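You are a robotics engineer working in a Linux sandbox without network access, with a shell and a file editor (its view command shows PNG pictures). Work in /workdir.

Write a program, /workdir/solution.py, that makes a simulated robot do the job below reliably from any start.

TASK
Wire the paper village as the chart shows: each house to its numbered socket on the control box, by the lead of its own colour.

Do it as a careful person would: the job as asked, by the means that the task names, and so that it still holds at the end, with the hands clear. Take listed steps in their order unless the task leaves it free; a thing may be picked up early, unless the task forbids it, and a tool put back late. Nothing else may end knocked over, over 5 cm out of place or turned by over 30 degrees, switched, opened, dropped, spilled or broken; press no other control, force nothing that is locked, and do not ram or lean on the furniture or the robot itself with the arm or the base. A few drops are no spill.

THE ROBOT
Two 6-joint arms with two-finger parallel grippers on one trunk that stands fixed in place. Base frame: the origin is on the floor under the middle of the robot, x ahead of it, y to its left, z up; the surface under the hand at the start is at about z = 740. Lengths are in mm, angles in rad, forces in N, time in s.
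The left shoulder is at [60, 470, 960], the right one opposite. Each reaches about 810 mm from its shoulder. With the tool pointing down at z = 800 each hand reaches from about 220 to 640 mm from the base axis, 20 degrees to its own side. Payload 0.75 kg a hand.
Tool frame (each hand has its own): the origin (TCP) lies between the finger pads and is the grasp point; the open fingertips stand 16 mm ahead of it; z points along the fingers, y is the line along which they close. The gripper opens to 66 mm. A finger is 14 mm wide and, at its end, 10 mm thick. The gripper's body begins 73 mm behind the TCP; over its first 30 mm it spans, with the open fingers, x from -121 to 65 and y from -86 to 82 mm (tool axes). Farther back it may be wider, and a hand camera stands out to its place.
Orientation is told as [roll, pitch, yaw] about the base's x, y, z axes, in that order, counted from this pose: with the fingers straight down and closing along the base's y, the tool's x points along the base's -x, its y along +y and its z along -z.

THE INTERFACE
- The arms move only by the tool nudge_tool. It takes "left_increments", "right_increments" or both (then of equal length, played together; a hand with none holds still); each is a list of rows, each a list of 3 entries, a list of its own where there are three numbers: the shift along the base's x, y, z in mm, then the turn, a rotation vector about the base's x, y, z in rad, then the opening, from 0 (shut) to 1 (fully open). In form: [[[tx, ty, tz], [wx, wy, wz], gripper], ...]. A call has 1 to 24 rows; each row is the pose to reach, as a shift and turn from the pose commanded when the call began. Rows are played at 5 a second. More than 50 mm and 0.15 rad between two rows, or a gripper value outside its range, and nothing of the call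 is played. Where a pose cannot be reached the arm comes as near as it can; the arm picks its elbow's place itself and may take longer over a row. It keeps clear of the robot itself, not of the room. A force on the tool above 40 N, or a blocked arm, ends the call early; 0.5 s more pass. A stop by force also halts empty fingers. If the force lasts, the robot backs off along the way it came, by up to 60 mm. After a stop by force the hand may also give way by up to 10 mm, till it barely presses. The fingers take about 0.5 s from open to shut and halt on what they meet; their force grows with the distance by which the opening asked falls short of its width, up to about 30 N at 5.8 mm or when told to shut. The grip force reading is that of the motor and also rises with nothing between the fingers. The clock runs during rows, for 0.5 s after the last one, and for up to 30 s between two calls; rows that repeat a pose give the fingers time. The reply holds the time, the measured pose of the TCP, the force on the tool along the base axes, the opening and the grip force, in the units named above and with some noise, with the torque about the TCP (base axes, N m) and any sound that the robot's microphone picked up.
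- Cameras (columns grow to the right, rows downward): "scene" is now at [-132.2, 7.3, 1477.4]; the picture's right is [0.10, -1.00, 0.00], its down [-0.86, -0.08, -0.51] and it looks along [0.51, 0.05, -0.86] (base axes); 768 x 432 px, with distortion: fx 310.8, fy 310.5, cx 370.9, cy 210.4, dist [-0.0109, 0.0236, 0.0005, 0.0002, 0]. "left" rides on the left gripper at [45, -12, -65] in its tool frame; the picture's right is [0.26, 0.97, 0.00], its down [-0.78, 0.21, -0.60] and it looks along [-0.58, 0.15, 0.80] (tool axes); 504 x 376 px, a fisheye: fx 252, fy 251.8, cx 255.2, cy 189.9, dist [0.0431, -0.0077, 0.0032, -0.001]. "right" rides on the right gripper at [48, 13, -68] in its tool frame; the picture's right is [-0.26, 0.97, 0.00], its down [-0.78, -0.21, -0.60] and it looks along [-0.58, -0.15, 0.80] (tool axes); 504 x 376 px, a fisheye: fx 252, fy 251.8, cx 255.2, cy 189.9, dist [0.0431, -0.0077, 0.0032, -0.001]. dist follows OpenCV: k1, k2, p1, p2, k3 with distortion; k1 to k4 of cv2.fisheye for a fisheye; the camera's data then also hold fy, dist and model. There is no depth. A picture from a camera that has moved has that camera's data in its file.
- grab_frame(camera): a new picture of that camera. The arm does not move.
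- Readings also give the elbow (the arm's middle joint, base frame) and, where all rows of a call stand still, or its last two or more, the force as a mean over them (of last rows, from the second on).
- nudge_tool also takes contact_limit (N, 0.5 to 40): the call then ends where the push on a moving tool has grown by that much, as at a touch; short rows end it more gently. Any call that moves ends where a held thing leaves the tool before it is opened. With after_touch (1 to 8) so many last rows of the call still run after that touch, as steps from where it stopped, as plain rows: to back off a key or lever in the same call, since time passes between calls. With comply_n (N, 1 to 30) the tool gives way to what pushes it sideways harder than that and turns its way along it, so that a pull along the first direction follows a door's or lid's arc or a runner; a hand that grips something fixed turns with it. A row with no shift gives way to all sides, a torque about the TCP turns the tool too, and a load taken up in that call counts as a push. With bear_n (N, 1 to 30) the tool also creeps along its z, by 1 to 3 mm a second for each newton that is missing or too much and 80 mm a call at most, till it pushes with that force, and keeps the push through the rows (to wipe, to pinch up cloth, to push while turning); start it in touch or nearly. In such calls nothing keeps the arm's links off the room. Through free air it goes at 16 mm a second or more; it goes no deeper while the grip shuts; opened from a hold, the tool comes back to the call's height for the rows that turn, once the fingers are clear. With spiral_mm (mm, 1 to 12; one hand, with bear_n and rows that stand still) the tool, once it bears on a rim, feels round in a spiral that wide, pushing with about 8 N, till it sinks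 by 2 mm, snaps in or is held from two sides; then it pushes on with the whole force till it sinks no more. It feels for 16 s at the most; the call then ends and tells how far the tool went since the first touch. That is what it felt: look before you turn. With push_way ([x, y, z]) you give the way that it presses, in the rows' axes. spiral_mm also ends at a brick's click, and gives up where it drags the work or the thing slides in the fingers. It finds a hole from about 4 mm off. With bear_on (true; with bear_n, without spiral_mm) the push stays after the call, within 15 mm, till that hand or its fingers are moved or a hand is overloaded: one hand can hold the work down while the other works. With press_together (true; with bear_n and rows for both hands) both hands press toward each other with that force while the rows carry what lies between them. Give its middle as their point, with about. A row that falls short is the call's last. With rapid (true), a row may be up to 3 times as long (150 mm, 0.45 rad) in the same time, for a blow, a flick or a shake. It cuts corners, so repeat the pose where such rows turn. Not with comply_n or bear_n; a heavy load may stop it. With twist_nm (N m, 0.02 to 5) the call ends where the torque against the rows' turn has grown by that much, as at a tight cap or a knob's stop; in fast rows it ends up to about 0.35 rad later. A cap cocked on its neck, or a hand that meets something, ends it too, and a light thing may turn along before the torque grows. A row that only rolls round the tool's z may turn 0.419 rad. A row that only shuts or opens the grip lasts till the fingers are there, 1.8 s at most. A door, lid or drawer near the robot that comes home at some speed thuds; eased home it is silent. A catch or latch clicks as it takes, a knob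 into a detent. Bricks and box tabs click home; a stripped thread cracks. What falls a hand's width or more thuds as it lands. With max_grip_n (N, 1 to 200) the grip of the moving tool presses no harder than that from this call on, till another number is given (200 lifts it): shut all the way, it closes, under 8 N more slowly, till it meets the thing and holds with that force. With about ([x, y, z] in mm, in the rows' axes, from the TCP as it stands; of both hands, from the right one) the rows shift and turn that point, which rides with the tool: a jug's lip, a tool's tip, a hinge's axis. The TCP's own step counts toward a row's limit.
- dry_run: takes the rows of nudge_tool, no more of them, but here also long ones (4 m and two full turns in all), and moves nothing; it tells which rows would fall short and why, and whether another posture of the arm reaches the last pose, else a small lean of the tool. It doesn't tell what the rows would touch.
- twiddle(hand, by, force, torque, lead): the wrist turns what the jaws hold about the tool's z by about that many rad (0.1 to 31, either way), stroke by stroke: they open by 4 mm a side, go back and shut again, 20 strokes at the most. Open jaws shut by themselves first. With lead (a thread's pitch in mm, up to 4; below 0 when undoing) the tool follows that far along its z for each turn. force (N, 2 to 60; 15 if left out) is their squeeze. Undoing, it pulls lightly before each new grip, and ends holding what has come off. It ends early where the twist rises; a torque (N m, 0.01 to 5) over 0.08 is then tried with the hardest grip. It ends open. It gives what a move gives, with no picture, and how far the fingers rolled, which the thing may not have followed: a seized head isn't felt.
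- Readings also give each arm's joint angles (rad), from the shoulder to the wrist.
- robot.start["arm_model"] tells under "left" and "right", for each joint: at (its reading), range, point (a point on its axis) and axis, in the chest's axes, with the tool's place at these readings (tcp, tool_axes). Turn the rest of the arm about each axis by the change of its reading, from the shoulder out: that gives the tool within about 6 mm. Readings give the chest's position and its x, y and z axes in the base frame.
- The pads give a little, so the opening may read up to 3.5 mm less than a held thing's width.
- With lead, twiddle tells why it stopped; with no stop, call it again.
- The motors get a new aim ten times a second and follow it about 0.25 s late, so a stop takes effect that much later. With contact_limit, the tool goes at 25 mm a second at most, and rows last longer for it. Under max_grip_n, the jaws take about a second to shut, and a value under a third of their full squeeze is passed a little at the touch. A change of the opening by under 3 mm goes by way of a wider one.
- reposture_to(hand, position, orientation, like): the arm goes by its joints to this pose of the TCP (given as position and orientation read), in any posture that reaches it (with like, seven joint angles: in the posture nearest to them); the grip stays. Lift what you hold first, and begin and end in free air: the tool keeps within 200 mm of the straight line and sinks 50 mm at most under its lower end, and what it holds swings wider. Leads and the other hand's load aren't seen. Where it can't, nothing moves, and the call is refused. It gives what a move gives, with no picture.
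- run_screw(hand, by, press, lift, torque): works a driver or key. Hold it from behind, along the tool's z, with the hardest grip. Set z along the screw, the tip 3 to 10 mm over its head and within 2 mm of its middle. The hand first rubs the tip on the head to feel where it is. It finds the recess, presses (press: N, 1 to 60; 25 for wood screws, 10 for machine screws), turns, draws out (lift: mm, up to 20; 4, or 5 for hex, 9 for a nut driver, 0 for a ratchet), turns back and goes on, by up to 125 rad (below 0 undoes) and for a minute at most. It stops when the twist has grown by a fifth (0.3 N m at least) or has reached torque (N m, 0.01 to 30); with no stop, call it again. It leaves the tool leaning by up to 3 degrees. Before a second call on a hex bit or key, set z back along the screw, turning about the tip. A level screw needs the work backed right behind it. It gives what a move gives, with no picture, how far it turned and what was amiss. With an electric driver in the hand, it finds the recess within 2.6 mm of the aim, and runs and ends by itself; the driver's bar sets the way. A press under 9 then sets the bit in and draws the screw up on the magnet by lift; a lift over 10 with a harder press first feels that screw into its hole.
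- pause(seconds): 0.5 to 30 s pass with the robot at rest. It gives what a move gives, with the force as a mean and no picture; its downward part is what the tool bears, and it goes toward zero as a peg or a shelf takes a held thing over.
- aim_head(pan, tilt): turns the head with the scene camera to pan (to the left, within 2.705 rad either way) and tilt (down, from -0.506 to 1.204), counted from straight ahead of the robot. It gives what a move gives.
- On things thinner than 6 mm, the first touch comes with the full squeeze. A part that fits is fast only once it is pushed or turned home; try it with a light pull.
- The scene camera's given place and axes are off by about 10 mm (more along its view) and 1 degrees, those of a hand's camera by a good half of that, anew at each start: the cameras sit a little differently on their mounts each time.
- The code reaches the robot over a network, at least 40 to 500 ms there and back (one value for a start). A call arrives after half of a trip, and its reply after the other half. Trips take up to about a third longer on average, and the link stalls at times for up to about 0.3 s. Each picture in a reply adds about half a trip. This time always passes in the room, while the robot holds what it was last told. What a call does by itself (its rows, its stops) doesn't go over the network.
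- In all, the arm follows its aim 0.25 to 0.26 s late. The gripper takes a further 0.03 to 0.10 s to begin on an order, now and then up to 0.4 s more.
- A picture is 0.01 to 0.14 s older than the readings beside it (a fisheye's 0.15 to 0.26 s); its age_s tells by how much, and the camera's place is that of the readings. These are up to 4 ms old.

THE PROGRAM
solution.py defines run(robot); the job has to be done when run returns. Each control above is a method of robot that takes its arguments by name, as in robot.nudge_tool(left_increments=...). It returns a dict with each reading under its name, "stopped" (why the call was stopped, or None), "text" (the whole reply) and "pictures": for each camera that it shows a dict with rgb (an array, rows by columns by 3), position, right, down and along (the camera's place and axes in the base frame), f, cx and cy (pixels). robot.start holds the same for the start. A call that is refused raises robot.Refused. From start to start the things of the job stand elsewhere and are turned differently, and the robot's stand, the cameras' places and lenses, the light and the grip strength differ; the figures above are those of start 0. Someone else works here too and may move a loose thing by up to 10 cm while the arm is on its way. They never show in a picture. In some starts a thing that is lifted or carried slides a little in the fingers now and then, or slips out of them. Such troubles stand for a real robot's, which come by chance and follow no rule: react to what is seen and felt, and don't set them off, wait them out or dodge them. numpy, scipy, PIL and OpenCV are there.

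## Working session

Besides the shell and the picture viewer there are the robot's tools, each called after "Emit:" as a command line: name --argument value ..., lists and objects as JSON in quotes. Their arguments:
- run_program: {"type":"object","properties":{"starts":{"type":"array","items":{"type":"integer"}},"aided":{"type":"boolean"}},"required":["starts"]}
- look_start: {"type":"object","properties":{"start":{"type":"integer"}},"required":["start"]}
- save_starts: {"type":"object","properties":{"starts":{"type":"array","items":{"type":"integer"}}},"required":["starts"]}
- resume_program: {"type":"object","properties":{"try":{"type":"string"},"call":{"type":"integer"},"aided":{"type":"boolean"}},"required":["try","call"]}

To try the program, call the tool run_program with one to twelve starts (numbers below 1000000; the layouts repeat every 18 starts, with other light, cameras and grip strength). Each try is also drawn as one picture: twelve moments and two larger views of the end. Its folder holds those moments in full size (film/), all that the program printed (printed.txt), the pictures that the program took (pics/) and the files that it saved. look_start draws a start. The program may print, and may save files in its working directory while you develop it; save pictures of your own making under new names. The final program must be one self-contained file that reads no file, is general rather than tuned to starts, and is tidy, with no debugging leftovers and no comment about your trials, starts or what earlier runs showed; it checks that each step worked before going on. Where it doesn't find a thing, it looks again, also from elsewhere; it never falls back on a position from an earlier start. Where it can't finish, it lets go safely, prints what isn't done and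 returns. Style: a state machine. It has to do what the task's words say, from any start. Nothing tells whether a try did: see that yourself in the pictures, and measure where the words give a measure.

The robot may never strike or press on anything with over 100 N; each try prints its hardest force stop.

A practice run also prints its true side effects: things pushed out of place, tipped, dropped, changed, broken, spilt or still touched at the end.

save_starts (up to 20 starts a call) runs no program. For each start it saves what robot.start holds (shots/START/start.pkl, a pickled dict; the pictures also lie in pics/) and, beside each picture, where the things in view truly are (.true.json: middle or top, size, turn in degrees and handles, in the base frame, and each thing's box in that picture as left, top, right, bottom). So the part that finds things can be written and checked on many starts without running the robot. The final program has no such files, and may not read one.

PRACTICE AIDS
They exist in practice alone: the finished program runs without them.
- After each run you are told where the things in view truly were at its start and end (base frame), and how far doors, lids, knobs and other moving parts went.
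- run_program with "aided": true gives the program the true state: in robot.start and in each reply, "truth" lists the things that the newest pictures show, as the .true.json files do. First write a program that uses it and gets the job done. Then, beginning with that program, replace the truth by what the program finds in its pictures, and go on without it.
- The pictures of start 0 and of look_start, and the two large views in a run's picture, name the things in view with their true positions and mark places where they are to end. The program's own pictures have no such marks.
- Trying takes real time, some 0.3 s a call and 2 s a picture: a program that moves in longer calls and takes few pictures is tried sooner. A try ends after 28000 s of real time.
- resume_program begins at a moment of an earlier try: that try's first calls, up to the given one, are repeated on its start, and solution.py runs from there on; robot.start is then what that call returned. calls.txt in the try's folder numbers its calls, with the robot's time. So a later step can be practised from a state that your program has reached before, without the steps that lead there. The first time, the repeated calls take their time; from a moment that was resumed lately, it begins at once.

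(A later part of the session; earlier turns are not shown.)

```bash
cd /workdir; cat dev/parts/p3*.py dev/parts/p4*.py dev/parts/p6*.py
```

```text
# ---------------------------------------------------------------- the village, as built
# Its frame has its origin on the table under the middle socket, x into the front and y to the left.

HOLE_Y = np.array([270.0, 160.0, 72.0, 36.0, 0.0, -36.0, -72.0, -160.0, -270.0, -380.0])
HOLE_Z = 34.0
HOLES = np.column_stack([np.zeros(10), HOLE_Y, np.full(10, HOLE_Z)])
HOUSES = [0, 1, 7, 8, 9]
SOCKETS = [2, 3, 4, 5, 6]
TABLE_Z = 740.0
TABLE_DEPTH = 272.0


def from_village(village, points):
    return village[:3] + points @ turn(village[3] * UP).T


def to_village(village, points):
    return (points - village[:3]) @ turn(village[3] * UP)


# ---------------------------------------------------------------- pictures

class View:
    """A picture of a hand camera, placed by the arm's present corrections."""

    def __init__(self, arm, picture):
        self.arm = arm
        self.rgb = np.asarray(picture["rgb"], np.float32)
        self.joints = arm.joints_of_picture(picture)
        self.holes = {}
        self.update()

    @cached_property
    def spots(self):
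        return dark_spots(self.rgb)

    @cached_property
    def tints(self):
        unclipped = np.clip((250 - self.rgb.max(2, keepdims=True)) / 30, 0, 1)
        return tints_of(self.rgb / self.arm.white**unclipped)

    def update(self):
        self.place, self.axes = self.arm.camera(self.joints, self.arm.errors)

    def note_holes(self):
        self.arm.sightings += [(self.joints, hole, pixel) for hole, pixel in self.holes.items()]

    def pixels(self, points):
        return self.arm.lens.pixels((points - self.place) @ self.axes)

    def shows(self, point):
        middle = np.array(self.rgb.shape[1::-1]) / 2
        offset = self.pixels(point) - middle
        return abs(offset[1]) < middle[1] - 10 and np.linalg.norm(offset) < middle[0] - 20

    def rays(self, pixels):
        return self.arm.lens.rays(pixels) @ self.axes.T

    def on_plane(self, pixels, point, normal):
        rays = self.rays(pixels)
        return self.place + rays * ((point - self.place) @ normal / (rays @ normal))[..., None]


def disc(radius):
    return cv2.getStructuringElement(cv2.MORPH_ELLIPSE, (2 * radius + 1, 2 * radius + 1))


def dark_spots(rgb):
    """Column, row and long diameter of the round dark spots on a light, grey ground."""
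    grey = rgb.mean(2)
    ground = cv2.morphologyEx(grey, cv2.MORPH_CLOSE, disc(12))
    darkness = 1 - grey / (ground + 1)
    labels, _ = ndimage.label((darkness > 0.4) & (ground > 70))
    spots = []
    for number, box in enumerate(ndimage.find_objects(labels), 1):
        top, left = box[0].start - 3, box[1].start - 3
        if min(top, left) < 0 or max(box[0].stop - top, box[1].stop - left) > 30:
            continue
        box = np.s_[top:box[0].stop + 3, left:box[1].stop + 3]
        inside = (labels[box] == number).astype(np.uint8)
        rows, columns = np.nonzero(inside)
        if len(rows) < 4:
            continue
        small, large = np.sqrt(np.linalg.eigvalsh(np.cov(columns, rows, bias=True)) + 1 / 12)
        rim = cv2.dilate(inside, disc(2)) > cv2.dilate(inside, disc(1))
        around = np.median(rgb[box][rim], axis=0)
        if (large < 2.6 * small and len(rows) > 0.88 * 4 * np.pi * small * large
                and around.min() > 0.6 * around.max() and np.percentile(darkness[box][rim], 85) < 0.36):
            weight = np.clip(darkness[box] - 0.2, 0, 0.35) * cv2.dilate(inside, disc(1))
            row, column = ndimage.center_of_mass(weight)
            spots.append((left + column, top + row, 4 * large))
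    return np.array(spots).reshape(-1, 3)


def match_row_of_holes(view):
    """Find the row of holes by its spacing alone. Returns {hole: pixel}, empty unless the match is sure."""
    rays = view.rays(view.spots[:, :2])
    spots = view.spots[rays[:, 2] < -0.15]
    rays = rays[rays[:, 2] < -0.15]
    points = view.on_plane(spots[:, :2], (TABLE_Z + HOLE_Z) * UP, UP)
    lines = set()
    for i, j in combinations(range(len(spots)), 2):
        along = points[j] - points[i]
        members = np.flatnonzero(np.abs(rays @ unit(np.cross(rays[i], rays[j]))) < 0.006)
        if abs(along[0]) < 0.7 * abs(along[1]) and 6 <= len(members) <= 14:
            lines.add(tuple(members[np.argsort(-points[members, 1])]))
    triples = np.array(list(combinations(range(10), 3)))
    best, best_score = {}, 5.0
    for line in map(np.array, lines):
        seen = (points[line] - points[line].mean(0)) @ unit(points[line[0]] - points[line[-1]])
        for three in map(list, combinations(range(len(line)), 3)):
            model = HOLE_Y[triples]
            system = np.stack([model, np.ones_like(model), -model * seen[three]], -1)
            a, b, c = np.linalg.solve(system, np.broadcast_to(seen[three], model.shape)[..., None]).transpose(1, 0, 2)
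            scale = (a - b * c) / (1 + c * HOLE_Y) ** 2
            gaps = np.abs(((a * HOLE_Y + b) / (1 + c * HOLE_Y))[..., None] - seen)
            fits = np.clip(1 - (gaps.min(2) / 5) ** 2, 0, 1) * (scale > 0.6) * (scale < 1.7)
            scores = fits.sum(1) - 500 * np.abs(c[:, 0])
            k = scores.argmax()
            if scores[k] > best_score:
                best_score = scores[k]
                best = {hole: spots[line[gaps[k, hole].argmin()], :2] for hole in np.flatnonzero(fits[k])}
    return best


# ---------------------------------------------------------------- calibration

ERROR_SPREAD = np.array([0.01, 0.008, 0.01, 0.03, 0.025, 0.04, 6.0, 4.0, 8.0, 0.007, 0.007, 0.007])
FINGER_EDGES = np.array([[[-19.5, 38.6, -31.0], [-3.0, 34.0, 14.0]],
                         [[0.3, 33.7, 17.0], [5.3, 33.7, 17.0]],
                         [[8.1, 37.6, 14.0], [15.0, 51.3, -19.0]]])


def sample(image, pixels):
    return ndimage.map_coordinates(image, [pixels[..., 1], pixels[..., 0]], order=1, mode="nearest")


def grid(*axes):
    return np.stack(np.meshgrid(*axes, indexing="ij"), -1).reshape(-1, len(axes))


def find_fingers(arm, views):
    """The outline of the open fingers: its points in the tool frame, their pixels and the outline's normals."""
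    grey = np.max([view.rgb.mean(2) for view in views if view.arm is arm], axis=0)
    edges = np.concatenate([FINGER_EDGES, FINGER_EDGES[:, ::-1] * [1, -1, 1]])
    points = np.linspace(edges[:, 0], edges[:, 1], 8, axis=1)

    def pixels(shift):
        return arm.lens.pixels((points - arm.mount_place - shift) @ arm.mount_axes)

    normals = unit(np.gradient(pixels(0), axis=1))[..., ::-1] * [1, -1]
    shifts = grid(*[np.arange(-28.0, 29.0, 2.0)] * 3)
    tried = pixels(shifts[:, None, None])
    coarse = np.log(ndimage.gaussian_filter(grey, 2) + 10)
    contrast = np.minimum(sample(coarse, tried + 4 * normals) - sample(coarse, tried - 4 * normals), 1.0)
    near = tried[contrast.mean((1, 2)).argmax()] + np.linspace(-6, 6, 61)[:, None, None, None] * normals
    fine = ndimage.gaussian_filter(grey, 0.7)
    inner, outer = sample(fine, near - normals), sample(fine, near + normals)
    best = ((outer - inner) / (outer + inner + 100) / (inner + 20)).argmax(0)
    found = np.take_along_axis(near, best[None, ..., None], 0)[0]
    return points.reshape(-1, 3), found.reshape(-1, 2), normals.reshape(-1, 2)


def match_holes(view, village, gate):
    """Pair the dark spots with the holes that are expected within gate pixels of them."""
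    holes = from_village(village, HOLES)
    expected = view.pixels(holes)
    size = 7 * view.arm.lens.focal[0] / np.linalg.norm(holes - view.place, axis=1)
    offsets = view.spots[:, :2] - expected[:, None]
    alike = (np.abs(np.log(view.spots[:, 2] / size[:, None])) < 0.4) & (np.linalg.norm(offsets, axis=2) < gate)
    best, best_score = {}, 0.0
    for shift in offsets[alike]:
        gaps = np.where(alike, np.linalg.norm(offsets - shift, axis=2), np.inf)
        fits = np.clip(1 - gaps.min(1) / (4 + 0.4 * gate), 0, 1)
        score = fits.sum() - np.linalg.norm(shift) / gate
        if score > best_score:
            best_score = score
            best = {hole: view.spots[gaps[hole].argmin(), :2] for hole in np.flatnonzero(fits)}
    return best


def adjust(arms, village):
    """Fit the village's place and the arms' errors to the holes and the fingers seen. Returns the village."""
    sightings = [[np.array(column) for column in zip(*arm.sightings)] for arm in arms]

    def misfit(values):
        parts = [[(values[2] - TABLE_Z) / 0.2]]
        for arm, errors, seen in zip(arms, values[4:].reshape(-1, 12), sightings):
            points, pixels, normals = arm.fingers
            place, axes = arm.mount(errors)
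            parts.append(((arm.lens.pixels((points - place) @ axes) - pixels) * normals).sum(1) / 0.6)
            parts.append(errors / ERROR_SPREAD)
            if seen:
                joints, holes, pixels = seen
                place, axes = arm.camera(joints, errors)
                rays = apply(transposed(axes), from_village(values[:4], HOLES[holes]) - place)
                parts.append((arm.lens.pixels(rays) - pixels).ravel() / 0.4)
        return np.concatenate(parts)

    values = np.concatenate([village] + [arm.errors for arm in arms])
    scale = np.concatenate([[5, 5, 5, 0.02]] + [ERROR_SPREAD] * len(arms))
    values = least_squares(misfit, values, loss="soft_l1", f_scale=2.0, x_scale=scale, ftol=1e-4).x
    for arm, errors in zip(arms, values[4:].reshape(-1, 12)):
        arm.errors = errors
    return values[:4]


def calibrate(arms, views, village):
    """Match the holes in these pictures ever more tightly, and fit everything to them. Returns the village."""
    for arm in arms:
        arm.fingers = find_fingers(arm, views)
    for gate in (None, 40, 20, 8):
        for arm in arms:
            arm.sightings = []
        for view in views:
            if gate:
                view.holes = match_holes(view, village, gate)
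            view.note_holes()
        village = adjust(arms, village)
        for view in views:
            view.update()
    return village


# ---------------------------------------------------------------- what goes where

def house_colours(views, village):
    """The colour of each house from left to right, or None where one doesn't show clearly."""
    front = np.vstack([grid([0], np.linspace(-35, 35, 8), [16]), grid([15], np.linspace(-30, 30, 8), [30])])
    scores = np.zeros((len(HOUSES), len(COLOURS)))
    for view in views:
        for row, hole in enumerate(HOUSES):
            if hole in view.holes:
                pixels = view.pixels(from_village(village, HOLES[hole] + front))
                scores[row] += [sample(tint, pixels).mean() for tint in view.tints.values()]
    rows, columns = linear_sum_assignment(scores, maximize=True)
    if scores[rows, columns].min() < 0.25 or (scores.argmax(1) != columns).any():
        return None
    return [list(COLOURS)[column] for column in columns]


def chart_colours(view, village):
    """The colours of the chart's lines where they end on its dark strip, over 1 to 5, or None where hidden."""
    grey = view.rgb.max(2)
    ring = np.linspace(0, 2 * np.pi, 16, endpoint=False)
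    ring = np.column_stack([np.cos(ring), np.sin(ring)])
    behind = from_village(village, np.array([250.0, 0.0, 0.0]))
    dots = []
    for colour, tint in view.tints.items():
        radius = cv2.distanceTransform((tint > 0.45).astype(np.uint8), cv2.DIST_L2, 0)
        labels, count = ndimage.label((radius == cv2.dilate(radius, disc(5))) & (radius > 2.1) & (radius < 8))
        found = []
        for row, column in ndimage.center_of_mass(radius, labels, range(1, count + 1)):
            pixel = np.array([column, row])
            around = pixel + (sample(radius, pixel[None]) + 3) * ring
            place = view.on_plane(pixel, behind, heading(village[3]))
            plain = sample(tint, around) < 0.3
            dark = plain & (sample(grey, around) < 0.6 * np.percentile(sample(grey, pixel + 14 * ring), 90))
            if place[2] > TABLE_Z + 50 and plain.mean() > 0.7 and dark.mean() > 0.3:
                found.append((-dark.mean(), place[1], place[2], colour))
        dots.append([dot[1:] for dot in sorted(found)[:4]])
    for row in product(*dots):
        row = sorted(row, reverse=True)
        steps = np.diff([dot[:2] for dot in row], axis=0)
        across, down = np.abs(steps.mean(0))
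        if 25 < across < 80 and down < 0.3 * across and np.abs(steps - steps.mean(0)).max() < 0.2 * across:
            return [dot[2] for dot in row]
    return None
```

```bash
cd /workdir; cat dev/parts/p5*.py dev/parts/p7*.py
```

```text
# ---------------------------------------------------------------- colours and plugs

# hue and its tolerance in degrees, the chroma that counts in full, and the range of saturation
COLOURS = {"red": (3, 16, 100, 0.3, 1.2), "yellow": (49, 20, 110, 0.3, 1.2), "green": (130, 35, 55, 0.1, 1.2),
           "blue": (217, 25, 90, 0.2, 1.2), "pink": (-27, 24, 45, 0.0, 0.55)}
PLUG_RADIUS = 6.0
PLUG_HALF = 12.0
PIN = 10.0
LEAD_LENGTH = 490.0
LYING_Z = TABLE_Z + 6.5


def tints_of(rgb):
    """For each lead's colour, how fully each pixel has it."""
    hue, saturation, value = cv2.split(cv2.cvtColor(np.float32(rgb), cv2.COLOR_RGB2HSV))
    tints = {}
    for name, (middle, tolerance, full, low, high) in COLOURS.items():
        weight = np.exp(-(((hue - middle + 180) % 360 - 180) / tolerance) ** 4)
        weight *= np.clip(np.minimum(saturation - low, high - saturation) / 0.12, 0, 1)
        tints[name] = np.tanh(1.3 * weight * saturation * value / full)
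    return tints


def glare_of(rgb):
    """The tints of the light colours where strong light washes them out. They hold on the dark table alone."""
    red, green, blue = cv2.split(rgb)
    return {"pink": np.clip(np.min([red - 225, green - 165, blue - green + 18], axis=0) / 15, 0, 1),
            "yellow": np.clip(np.min([red - 205, green - 190, green - blue - 25], axis=0) / 20, 0, 1)}


def white_of(views, village):
    """The colour that the white plinths have in these pictures."""
    around = grid([0], [-9, 9], [-6, 0, 6])
    seen = [[np.median(sample(channel, view.pixels(from_village(village, HOLES[hole] + around))))
             for channel in cv2.split(view.rgb)] for view in views for hole in view.holes]
    white = np.median(unit(np.array(seen)), axis=0)
    return white / white.mean()


def climb(score, start, step):
    """The values near the start that give the highest score, and that score."""
    values, step = np.array(start, float), np.array(step, float)
    moves = grid(*[[0, -1, 1]] * len(values))
    for _ in range(5):
        for _ in range(8):
            scores = score(values + moves * step)
            values = values + moves[scores.argmax()] * step
            if scores.argmax() == 0:
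                break
        step = step / 2
    return values, scores.max()


def plug_likeness(view, tint, centres, axes):
    """How well the picture shows a plug of this tint at each centre, with its pin along the axis: 1 at best."""
    centres, axes = centres[:, None], axes[:, None]
    sight = unit(view.place - centres)
    facing = (sight * axes).sum(-1, keepdims=True)
    across = unit(np.cross(axes, sight))
    toward, ahead = np.cross(across, axes), np.cross(sight, across)
    points, normals = [], []
    for side in (-across, across):
        along = np.linspace(-9, 9, 5)[:, None]
        points.append(along * axes + PLUG_RADIUS * side)
        normals.append(np.repeat(side, len(along), axis=1))
    for end, angles in ((1, [30, 50, 70, 90, 110, 130, 150]), (-1, [25, 42, 138, 155])):
        cos, sin = np.cos(np.radians(angles))[:, None], np.sin(np.radians(angles))[:, None]
        points.append(end * PLUG_HALF * axes + PLUG_RADIUS * (cos * across - end * np.sign(facing) * sin * toward))
        normals.append(unit(np.abs(facing) * cos * across + end * sin * ahead))
    points, normals = centres + np.concatenate(points, 1), np.concatenate(normals, 1)

    def at(places):
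        return sample(tint, view.pixels(places))

    edges = [at(points - width * normals) - at(points + width * normals) for width in (0.6, 1.5, 3.5)]
    tail = at(centres - np.array([[16], [20], [24]]) * axes)
    return 0.85 * np.mean(edges, axis=(0, 2)) + 0.15 * tail.mean(1)


class Plug:
    """A loose plug, taken to lie on the table until a second sighting tells its height."""

    def __init__(self, view, colour, tint, near):
        def score(values):
            centres = np.column_stack([values[:, :2], np.full(len(values), LYING_Z)])
            return plug_likeness(view, tint, centres, heading(values[:, 2]))

        guesses = grid(near[0] + np.arange(-8, 9, 4), near[1] + np.arange(-8, 9, 4), np.arange(16) * np.pi / 8)
        values, self.likeness = climb(score, guesses[score(guesses).argmax()], [2, 2, 0.2])
        self.colour = colour
        self.centre = np.r_[values[:2], LYING_Z]
        self.yaw = wrap(values[2])
        self.distance = np.linalg.norm(view.place - self.centre)
        self.sight = unit(view.place - self.centre)

    def off_sight(self, points):
        """The distance of these points from the line along which the plug was seen."""
        return np.linalg.norm(np.cross(points - self.centre, self.sight), axis=-1)

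    def meet(self, other):
        """Raise the plug to where the lines of both sightings meet, if they do. Returns whether they do."""
        heights = np.arange(36.0)
        points = self.centre + np.outer(heights + LYING_Z - self.centre[2], self.sight / self.sight[2])
        misses = other.off_sight(points)
        best = (misses + 0.15 * heights).argmin()
        if misses[best] < 5 and heights[best] > 4:
            self.centre = points[best]
        return misses[best] < 5


class Table:
    """The strip of table before the village as some pictures show it: the leads on it and their loose plugs."""

    CELL = 1.5
    CORNER = np.array([-TABLE_DEPTH - 18, -620.0, LYING_Z - TABLE_Z])
    SHAPE = (191, 672)
    LAST = np.r_[SHAPE, 0]

    def __init__(self, village, seated, colours):
        self.village, self.colours = village, colours
        self.seats = from_village(village, HOLES[sorted(seated)] - [PLUG_HALF, 0, 0])
        cells = grid(*map(np.arange, self.SHAPE), [0]).reshape(*self.SHAPE, 3)
        self.places = from_village(village, self.CORNER + self.CELL * cells)
        self.leads = {colour: np.zeros(self.SHAPE, bool) for colour in COLOURS}
        self.sightings = []

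    def add(self, view):
        pixels = view.pixels(self.places).astype(np.float32)
        glare = glare_of(view.rgb)
        for colour in COLOURS:
            tint = np.maximum(view.tints[colour], glare.get(colour, 0))
            lead = cv2.remap(tint, pixels, None, cv2.INTER_LINEAR) > 0.45
            self.leads[colour] |= lead
            thickness = cv2.distanceTransform(lead.astype(np.uint8), cv2.DIST_L2, 0) * self.CELL
            for _ in range(5 if colour in self.colours else 0):
                cell = np.unravel_index(thickness.argmax(), self.SHAPE)
                if thickness[cell] < 4.4:
                    break
                thickness[np.linalg.norm(self.places - self.places[cell], axis=-1) < 16] = 0
                plug = Plug(view, colour, tint, self.places[cell])
                on_strip = (to_village(self.village, plug.centre) < self.CORNER + self.CELL * self.LAST)[:2].all()
                if (plug.likeness > 0.45 and on_strip and view.shows(plug.centre)
                        and (plug.off_sight(self.seats) > 11).all()):
                    self.sightings.append(plug)

    def plugs(self, colour):
        """The loose plugs of this colour, each by its best sighting, the surest first."""
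        plugs = []
        for plug in sorted(self.sightings, key=lambda plug: plug.distance / 2000 - plug.likeness):
            if plug.colour == colour and not any(np.linalg.norm(other.centre - plug.centre) < 20 or other.meet(plug)
                                                 for other in plugs):
                plugs.append(plug)
        return plugs

    def cable(self, colour):
        """Points along this lead wherever its cable runs plain, and its heading at each."""
        points = self.places[self.leads[colour]]
        found = []
        for point in points[::4]:
            near = points[np.linalg.norm(points - point, axis=1) < 13, :2]
            if len(near) > 15:
                spread, ways = np.linalg.eigh(np.cov(near.T))
                if spread[0] < 6 and spread[1] > 35:
                    found.append([*near.mean(0), LYING_Z, np.arctan2(ways[1, 1], ways[0, 1])])
        found = np.reshape(found, (-1, 4))
        return found[:, :3], found[:, 3]

    def far_end(self, colour, known):
        """Where to suspect an unseen plug: where its cable runs off the table, else farthest from the known ends."""
        points, _ = self.cable(colour)
        if not len(points):
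            return []
        depths = -to_village(self.village, points)[:, 0]
        if depths.max() > TABLE_DEPTH - 12:
            return [points[depths.argmax()]]
        known = np.reshape(known, (-1, 3)) if len(known) else points[:1]
        return [points[np.linalg.norm(points[:, None] - known, axis=2).min(1).argmax()]]

    def room_at(self, colour, points):
        """The distance from these points to the nearest lead of another colour."""
        others = np.any([lead for name, lead in self.leads.items() if name != colour], axis=0)
        room = cv2.distanceTransform((~others).astype(np.uint8), cv2.DIST_L2, 3) * self.CELL
        return sample(room, (to_village(self.village, points) - self.CORNER)[..., 1::-1] / self.CELL)


class Hold:
    """How a plug lies in the fingers: its centre in the tool frame and the fingers' lean toward its pin."""

    def __init__(self, view, colour, lean):
        tcp, tool = view.arm.chain.forward(view.joints + view.arm.errors[:6])

        def place(values):
            along, aside, up, tilt = values.T[..., None]
            axes = np.cos(lean + tilt) * [-1, 0, 0] + np.sin(lean + tilt) * UP
            return GRASP + along * axes + aside * LEFT + up * np.cross(axes, LEFT), axes

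        def score(values):
            centres, axes = place(values)
            likeness = plug_likeness(view, view.tints[colour], tcp + centres @ tool.T, axes @ tool.T)
            oddness = (((values[:, :3] - [3, 0, -2]) / [10, 1, 2.5]) ** 2).sum(1)
            return likeness - 0.005 * oddness - 0.01 * np.log1p((values[:, 3] / 0.05) ** 2)

        guesses = grid(np.arange(-14, 17, 2), [0], [-6, -3, 0, 3], np.radians(np.arange(-32, 33, 8)))
        self.offsets, self.likeness = climb(score, guesses[score(guesses).argmax()], [1, 0.5, 1, 0.06])
        self.centre = place(self.offsets[None])[0][0]
        self.lean = lean + self.offsets[3]

    def is_sound(self):
        along, _, up, _ = self.offsets
        return self.likeness > 0.35 and -3.5 < along < 11 and up > -6


def seat_of(view, village, hole, colour):
    """How much a plug of this colour shows in the hole, and by how many mm it stands out from its seat."""
    if not view.shows(from_village(village, HOLES[hole] - [PLUG_HALF, 0, 0])):
        return 0.0, 0.0
    gaps = np.arange(-4.0, 12.0, 0.5)
    tried = grid(-PLUG_HALF - gaps, [-1, 0, 1], [0])
    likeness = plug_likeness(view, view.tints[colour], from_village(village, HOLES[hole] + tried),
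                             heading(np.full(len(tried), village[3])))
    return likeness.max(), -PLUG_HALF - tried[likeness.argmax(), 0]


def is_seated(view, village, hole, colour):
    likeness, gap = seat_of(view, village, hole, colour)
    return likeness > 0.38 and gap < 3.5


# ---------------------------------------------------------------- room to move

STAND_BLOCKS = [[[-300, -900, 0], [172, 900, 835]], [[-300, -900, 0], [900, -625, 2000]],
                [[0, 400, 0], [130, 540, 1010]], [[0, -540, 0], [130, -400, 1010]]]
VILLAGE_BLOCKS = ([[[-3, -450, 0], [130, 340, 12]], [[0, -425, 0], [110, 315, 52]], [[0, -102, 0], [110, 102, 66]],
                   [[-300, 490, 0], [300, 900, 70]]]
                  + [[[8, y - 46, 0], [100, y + 46, 147]] for y in HOLE_Y[HOUSES]]
                  + [[[45, y - 20, 0], [85, y + 20, 170]] for y in HOLE_Y[HOUSES]])
HAND_BODY = np.vstack([grid([-22, 30], np.linspace(-84, 84, 9), [-73, -103]),
                       grid([50, 67], [-28, 28], [-70, -88]),
                       grid([-40, 0, 40], [-40, 40], [-150, -200]),
                       grid([-55, -120], [-21, 21], [-110]), grid([-97], [-21, 21], [-98])])
BODY_MARGIN = 5.0


def hand_points(opening):
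    """Points on the hand's surface in the tool frame, and the margin that each is given."""
    fingers = [[sx * (7 + 0.3 * back), sy * (opening / 2 + 9 + 0.3 * back), 16 - back]
               for back in (0, 10, 20, 32, 50) for sx in (-1, 1) for sy in (-1, 1)]
    return np.vstack([fingers, HAND_BODY]), np.r_[np.zeros(len(fingers)), np.full(len(HAND_BODY), BODY_MARGIN)]


def distance_to(blocks, points):
    x, y, z = np.moveaxis(points, -1, 0)
    return np.min([np.maximum(np.maximum(np.maximum(x0 - x, x - x1), np.maximum(y0 - y, y - y1)),
                              np.maximum(z0 - z, z - z1)) for (x0, y0, z0), (x1, y1, z1) in blocks], axis=0)


class Room:
    """What the hands have to keep clear of: the village with its seated plugs, the table and the robot's stand."""

    def __init__(self, village, seated):
        self.village = village
        self.blocks = VILLAGE_BLOCKS + [[HOLES[hole] - [44, 9, 9], HOLES[hole] + [0, 9, 9]] for hole in seated]

    def clearance(self, poses, opening):
        tcp, tool = frame_of(poses)
        points, margins = hand_points(opening)
        points = tcp[..., None, :] + points @ transposed(tool)
        distance = np.minimum(distance_to(self.blocks, to_village(self.village, points)),
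                              distance_to(STAND_BLOCKS, points))
        over_table = np.where(margins > 0, points[..., 2] - TABLE_Z - 10, np.inf)
        return (np.minimum(distance, over_table) - margins).min(-1)

    def allows(self, arm, poses, opening, margin=0.0):
        return arm.reaches(poses) & (self.clearance(poses, opening) > margin)

    def way(self, arm, goal):
        """The corners of the best way from the hand's pose to the goal, over the leads; None if there is none."""
        start, goal = arm.pose(), arm.unwound(goal)
        opening = max(arm.opening, arm.width)
        middle = self.village[0] - TABLE_DEPTH / 2
        allowed = min(0, self.clearance(np.array([start, goal]), opening).min()) - 2
        heights = (0, 860, 950) if np.linalg.norm((goal - start)[:2]) < 50 else (860, 900, 950)
        best, least = None, np.inf
        for height, pull_start, pull_goal in product(heights, (0, 0.3, 0.7), (0, 0.3, 0.7)):
            corners = [np.r_[end[0] + pull * (middle - end[0]), end[1], max(end[2], height), end[3:]]
                       for end, pull in ((start, pull_start), (goal, pull_goal))]
            poses = route([start, *corners, goal], 15)
            clearance = self.clearance(poses, opening)
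            cost = len(poses) + 0.3 * np.maximum(25 - clearance, 0).sum() + 20 * (~arm.reaches(poses)).sum()
            if clearance.min() > allowed and cost < least:
                best, least = [*corners, goal], cost
        return best


# ---------------------------------------------------------------- poses for picking and plugging

PICK_OPENING = 24.0
HOVER = 45.0
BEHIND_CENTRE = 3.0
PLUG_STANCES = np.radians(grid(np.arange(5, 36, 5), np.arange(-20, 21, 5)))
CABLE_STANCES = np.radians([[5, 0], [20, 0], [5, -10], [5, 10]])
ROLLS = np.radians([0, -5, 5, -10, 10, -15, 15, -20, 20, -25, 25, -30, 30])
DETOUR_COST = 20.0


def pick_pose(centre, yaw, stance, above):
    """The pose with the fingers astride a lying plug, so many mm above where their tips meet the table.

    A stance is the lean and the roll of the hand.
    """
    yaw, lean, roll = np.broadcast_arrays(yaw, stance[..., 0], stance[..., 1])
    depth = (5 * np.cos(lean) + 7 * np.sin(lean)) * np.cos(roll) + 13 * np.abs(np.sin(roll))
    rise = depth - (LYING_Z - TABLE_Z) + above
    upward = UP - np.tan(roll)[..., None] * heading(yaw + np.pi / 2)
    point = centre - BEHIND_CENTRE * heading(yaw) + rise[..., None] * upward
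    return np.concatenate([point, np.stack([yaw, lean, roll], -1)], -1)


def can_pick(room, arm, centre, yaw, stance, margin=0.0):
    return np.all([room.allows(arm, pick_pose(centre, yaw, stance, above), PICK_OPENING, margin)
                   for above in (0, HOVER / 2, HOVER)], axis=0)


def plug_pose(village, hole, held_at, lean, roll, offset):
    """The pose that brings the held plug in line with the hole, this far from its seat in the village's axes."""
    pose = np.r_[from_village(village, HOLES[hole] - [PLUG_HALF, 0, 0] + offset), village[3], lean, roll]
    return shifted(pose, frame_of(pose)[1] @ (GRASP - held_at))


def roll_for(room, arm, hole, held_at, lean):
    """The least roll with which the arm can seat the plug, or None."""
    poses = np.array([[plug_pose(room.village, hole, held_at, lean, roll, [-gap, 0, 0]) for gap in (2, 30)]
                      for roll in ROLLS])
    possible = room.allows(arm, poses, 14).all(1)
    return ROLLS[possible.argmax()] if possible.any() else None


def usual_roll(room, arm, hole, lean):
    return roll_for(room, arm, hole, GRASP + BEHIND_CENTRE * np.array([-np.cos(lean), 0.0, np.sin(lean)]), lean)


def room_for_fingers(table, colour, centres, yaws):
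    """The least distance from where the fingers and the plug would be to a lead of another colour."""
    along, across = grid([-10, -3, 4], [-13, -6, 0, 6, 13]).T[..., None]
    yaws = np.asarray(yaws)[..., None]
    points = centres[..., None, :] + along * heading(yaws) + across * heading(yaws + np.pi / 2)
    return table.room_at(colour, points).min(-1)


class Pick:
    """The best way for one arm to pick up a plug for a hole: straight to it, or only to a better place."""

    def __init__(self, room, arm, plug, hole, margin=0.0):
        self.arm, self.plug, self.hole, self.colour = arm, plug, hole, plug.colour
        leans, rolls = np.degrees(PLUG_STANCES.T)
        costs = ((leans - 25) / 10) ** 2 + (rolls / 8) ** 2
        costs[~can_pick(room, arm, plug.centre, plug.yaw, PLUG_STANCES, margin)] = np.inf
        detours = np.full(len(costs), DETOUR_COST)
        for lean in np.unique(leans[np.isfinite(costs)]):
            roll = usual_roll(room, arm, hole, np.radians(lean))
            if roll is not None:
                detours[leans == lean] = (np.degrees(roll) / 12) ** 2
        best = (costs + detours).argmin()
        self.stance, self.cost = PLUG_STANCES[best], costs[best] + detours[best]

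    def pose(self, above):
        return pick_pose(self.plug.centre, self.plug.yaw, self.stance, above)


class Tug:
    """The best way for one arm to draw plugs that can't be picked up into the open by their cable."""

    LIFT = 80.0

    def __init__(self, room, arm, table, colour, plugs, anchors, shunned):
        self.arm, self.colour, self.cost = arm, colour, np.inf
        points, yaws = table.cable(colour)
        points, yaws = np.vstack([points, points]), np.r_[yaws, yaws + np.pi]
        away = points[:, None] - plugs
        targets = points + 60 * unit(away).mean(1)
        front = room.village[0]
        pull = 180 * np.sign(front - TABLE_DEPTH / 2 - plugs[:, 0].mean())
        targets[:, 0] = np.clip(targets[:, 0] + pull, front - TABLE_DEPTH + 60, front - 90)
        costs = (((np.linalg.norm(away, axis=2) - 140) / 70) ** 2).mean(1)
        costs += 1.5 * np.maximum(8 - room_for_fingers(table, colour, points, yaws), 0)
        costs += 5 * (np.linalg.norm(points[:, None] - shunned, axis=2) < 25).sum(1)
        for anchor in anchors:
            slack = np.maximum(LEAD_LENGTH - 1.3 * np.linalg.norm(away[:, 0], axis=1),
                               np.linalg.norm(points - anchor, axis=1))
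            costs[np.linalg.norm(targets - anchor, axis=1) > slack] = np.inf
        for extra, stance in enumerate(CABLE_STANCES):
            possible = can_pick(room, arm, points, yaws, stance, 3.0)
            possible &= room.allows(arm, pick_pose(targets, yaws, stance, 20), PICK_OPENING)
            twist = np.abs(arm.solve(pick_pose(points, yaws, stance, 0))[0][:, 5] - arm.joints[5])
            total = np.r_[np.where(possible, costs + 2 * extra + 0.3 * twist, np.inf), np.inf]
            i = total.argmin()
            if total[i] < self.cost:
                self.cost, self.point, self.target, self.yaw = total[i], points[i], targets[i], yaws[i]
                self.stance = stance

    def pose(self, above):
        return pick_pose(self.point, self.yaw, self.stance, above)

    def path(self):
        return [self.pose(self.LIFT), *(pick_pose(self.target, self.yaw, self.stance, z) for z in (self.LIFT, 20))]
```

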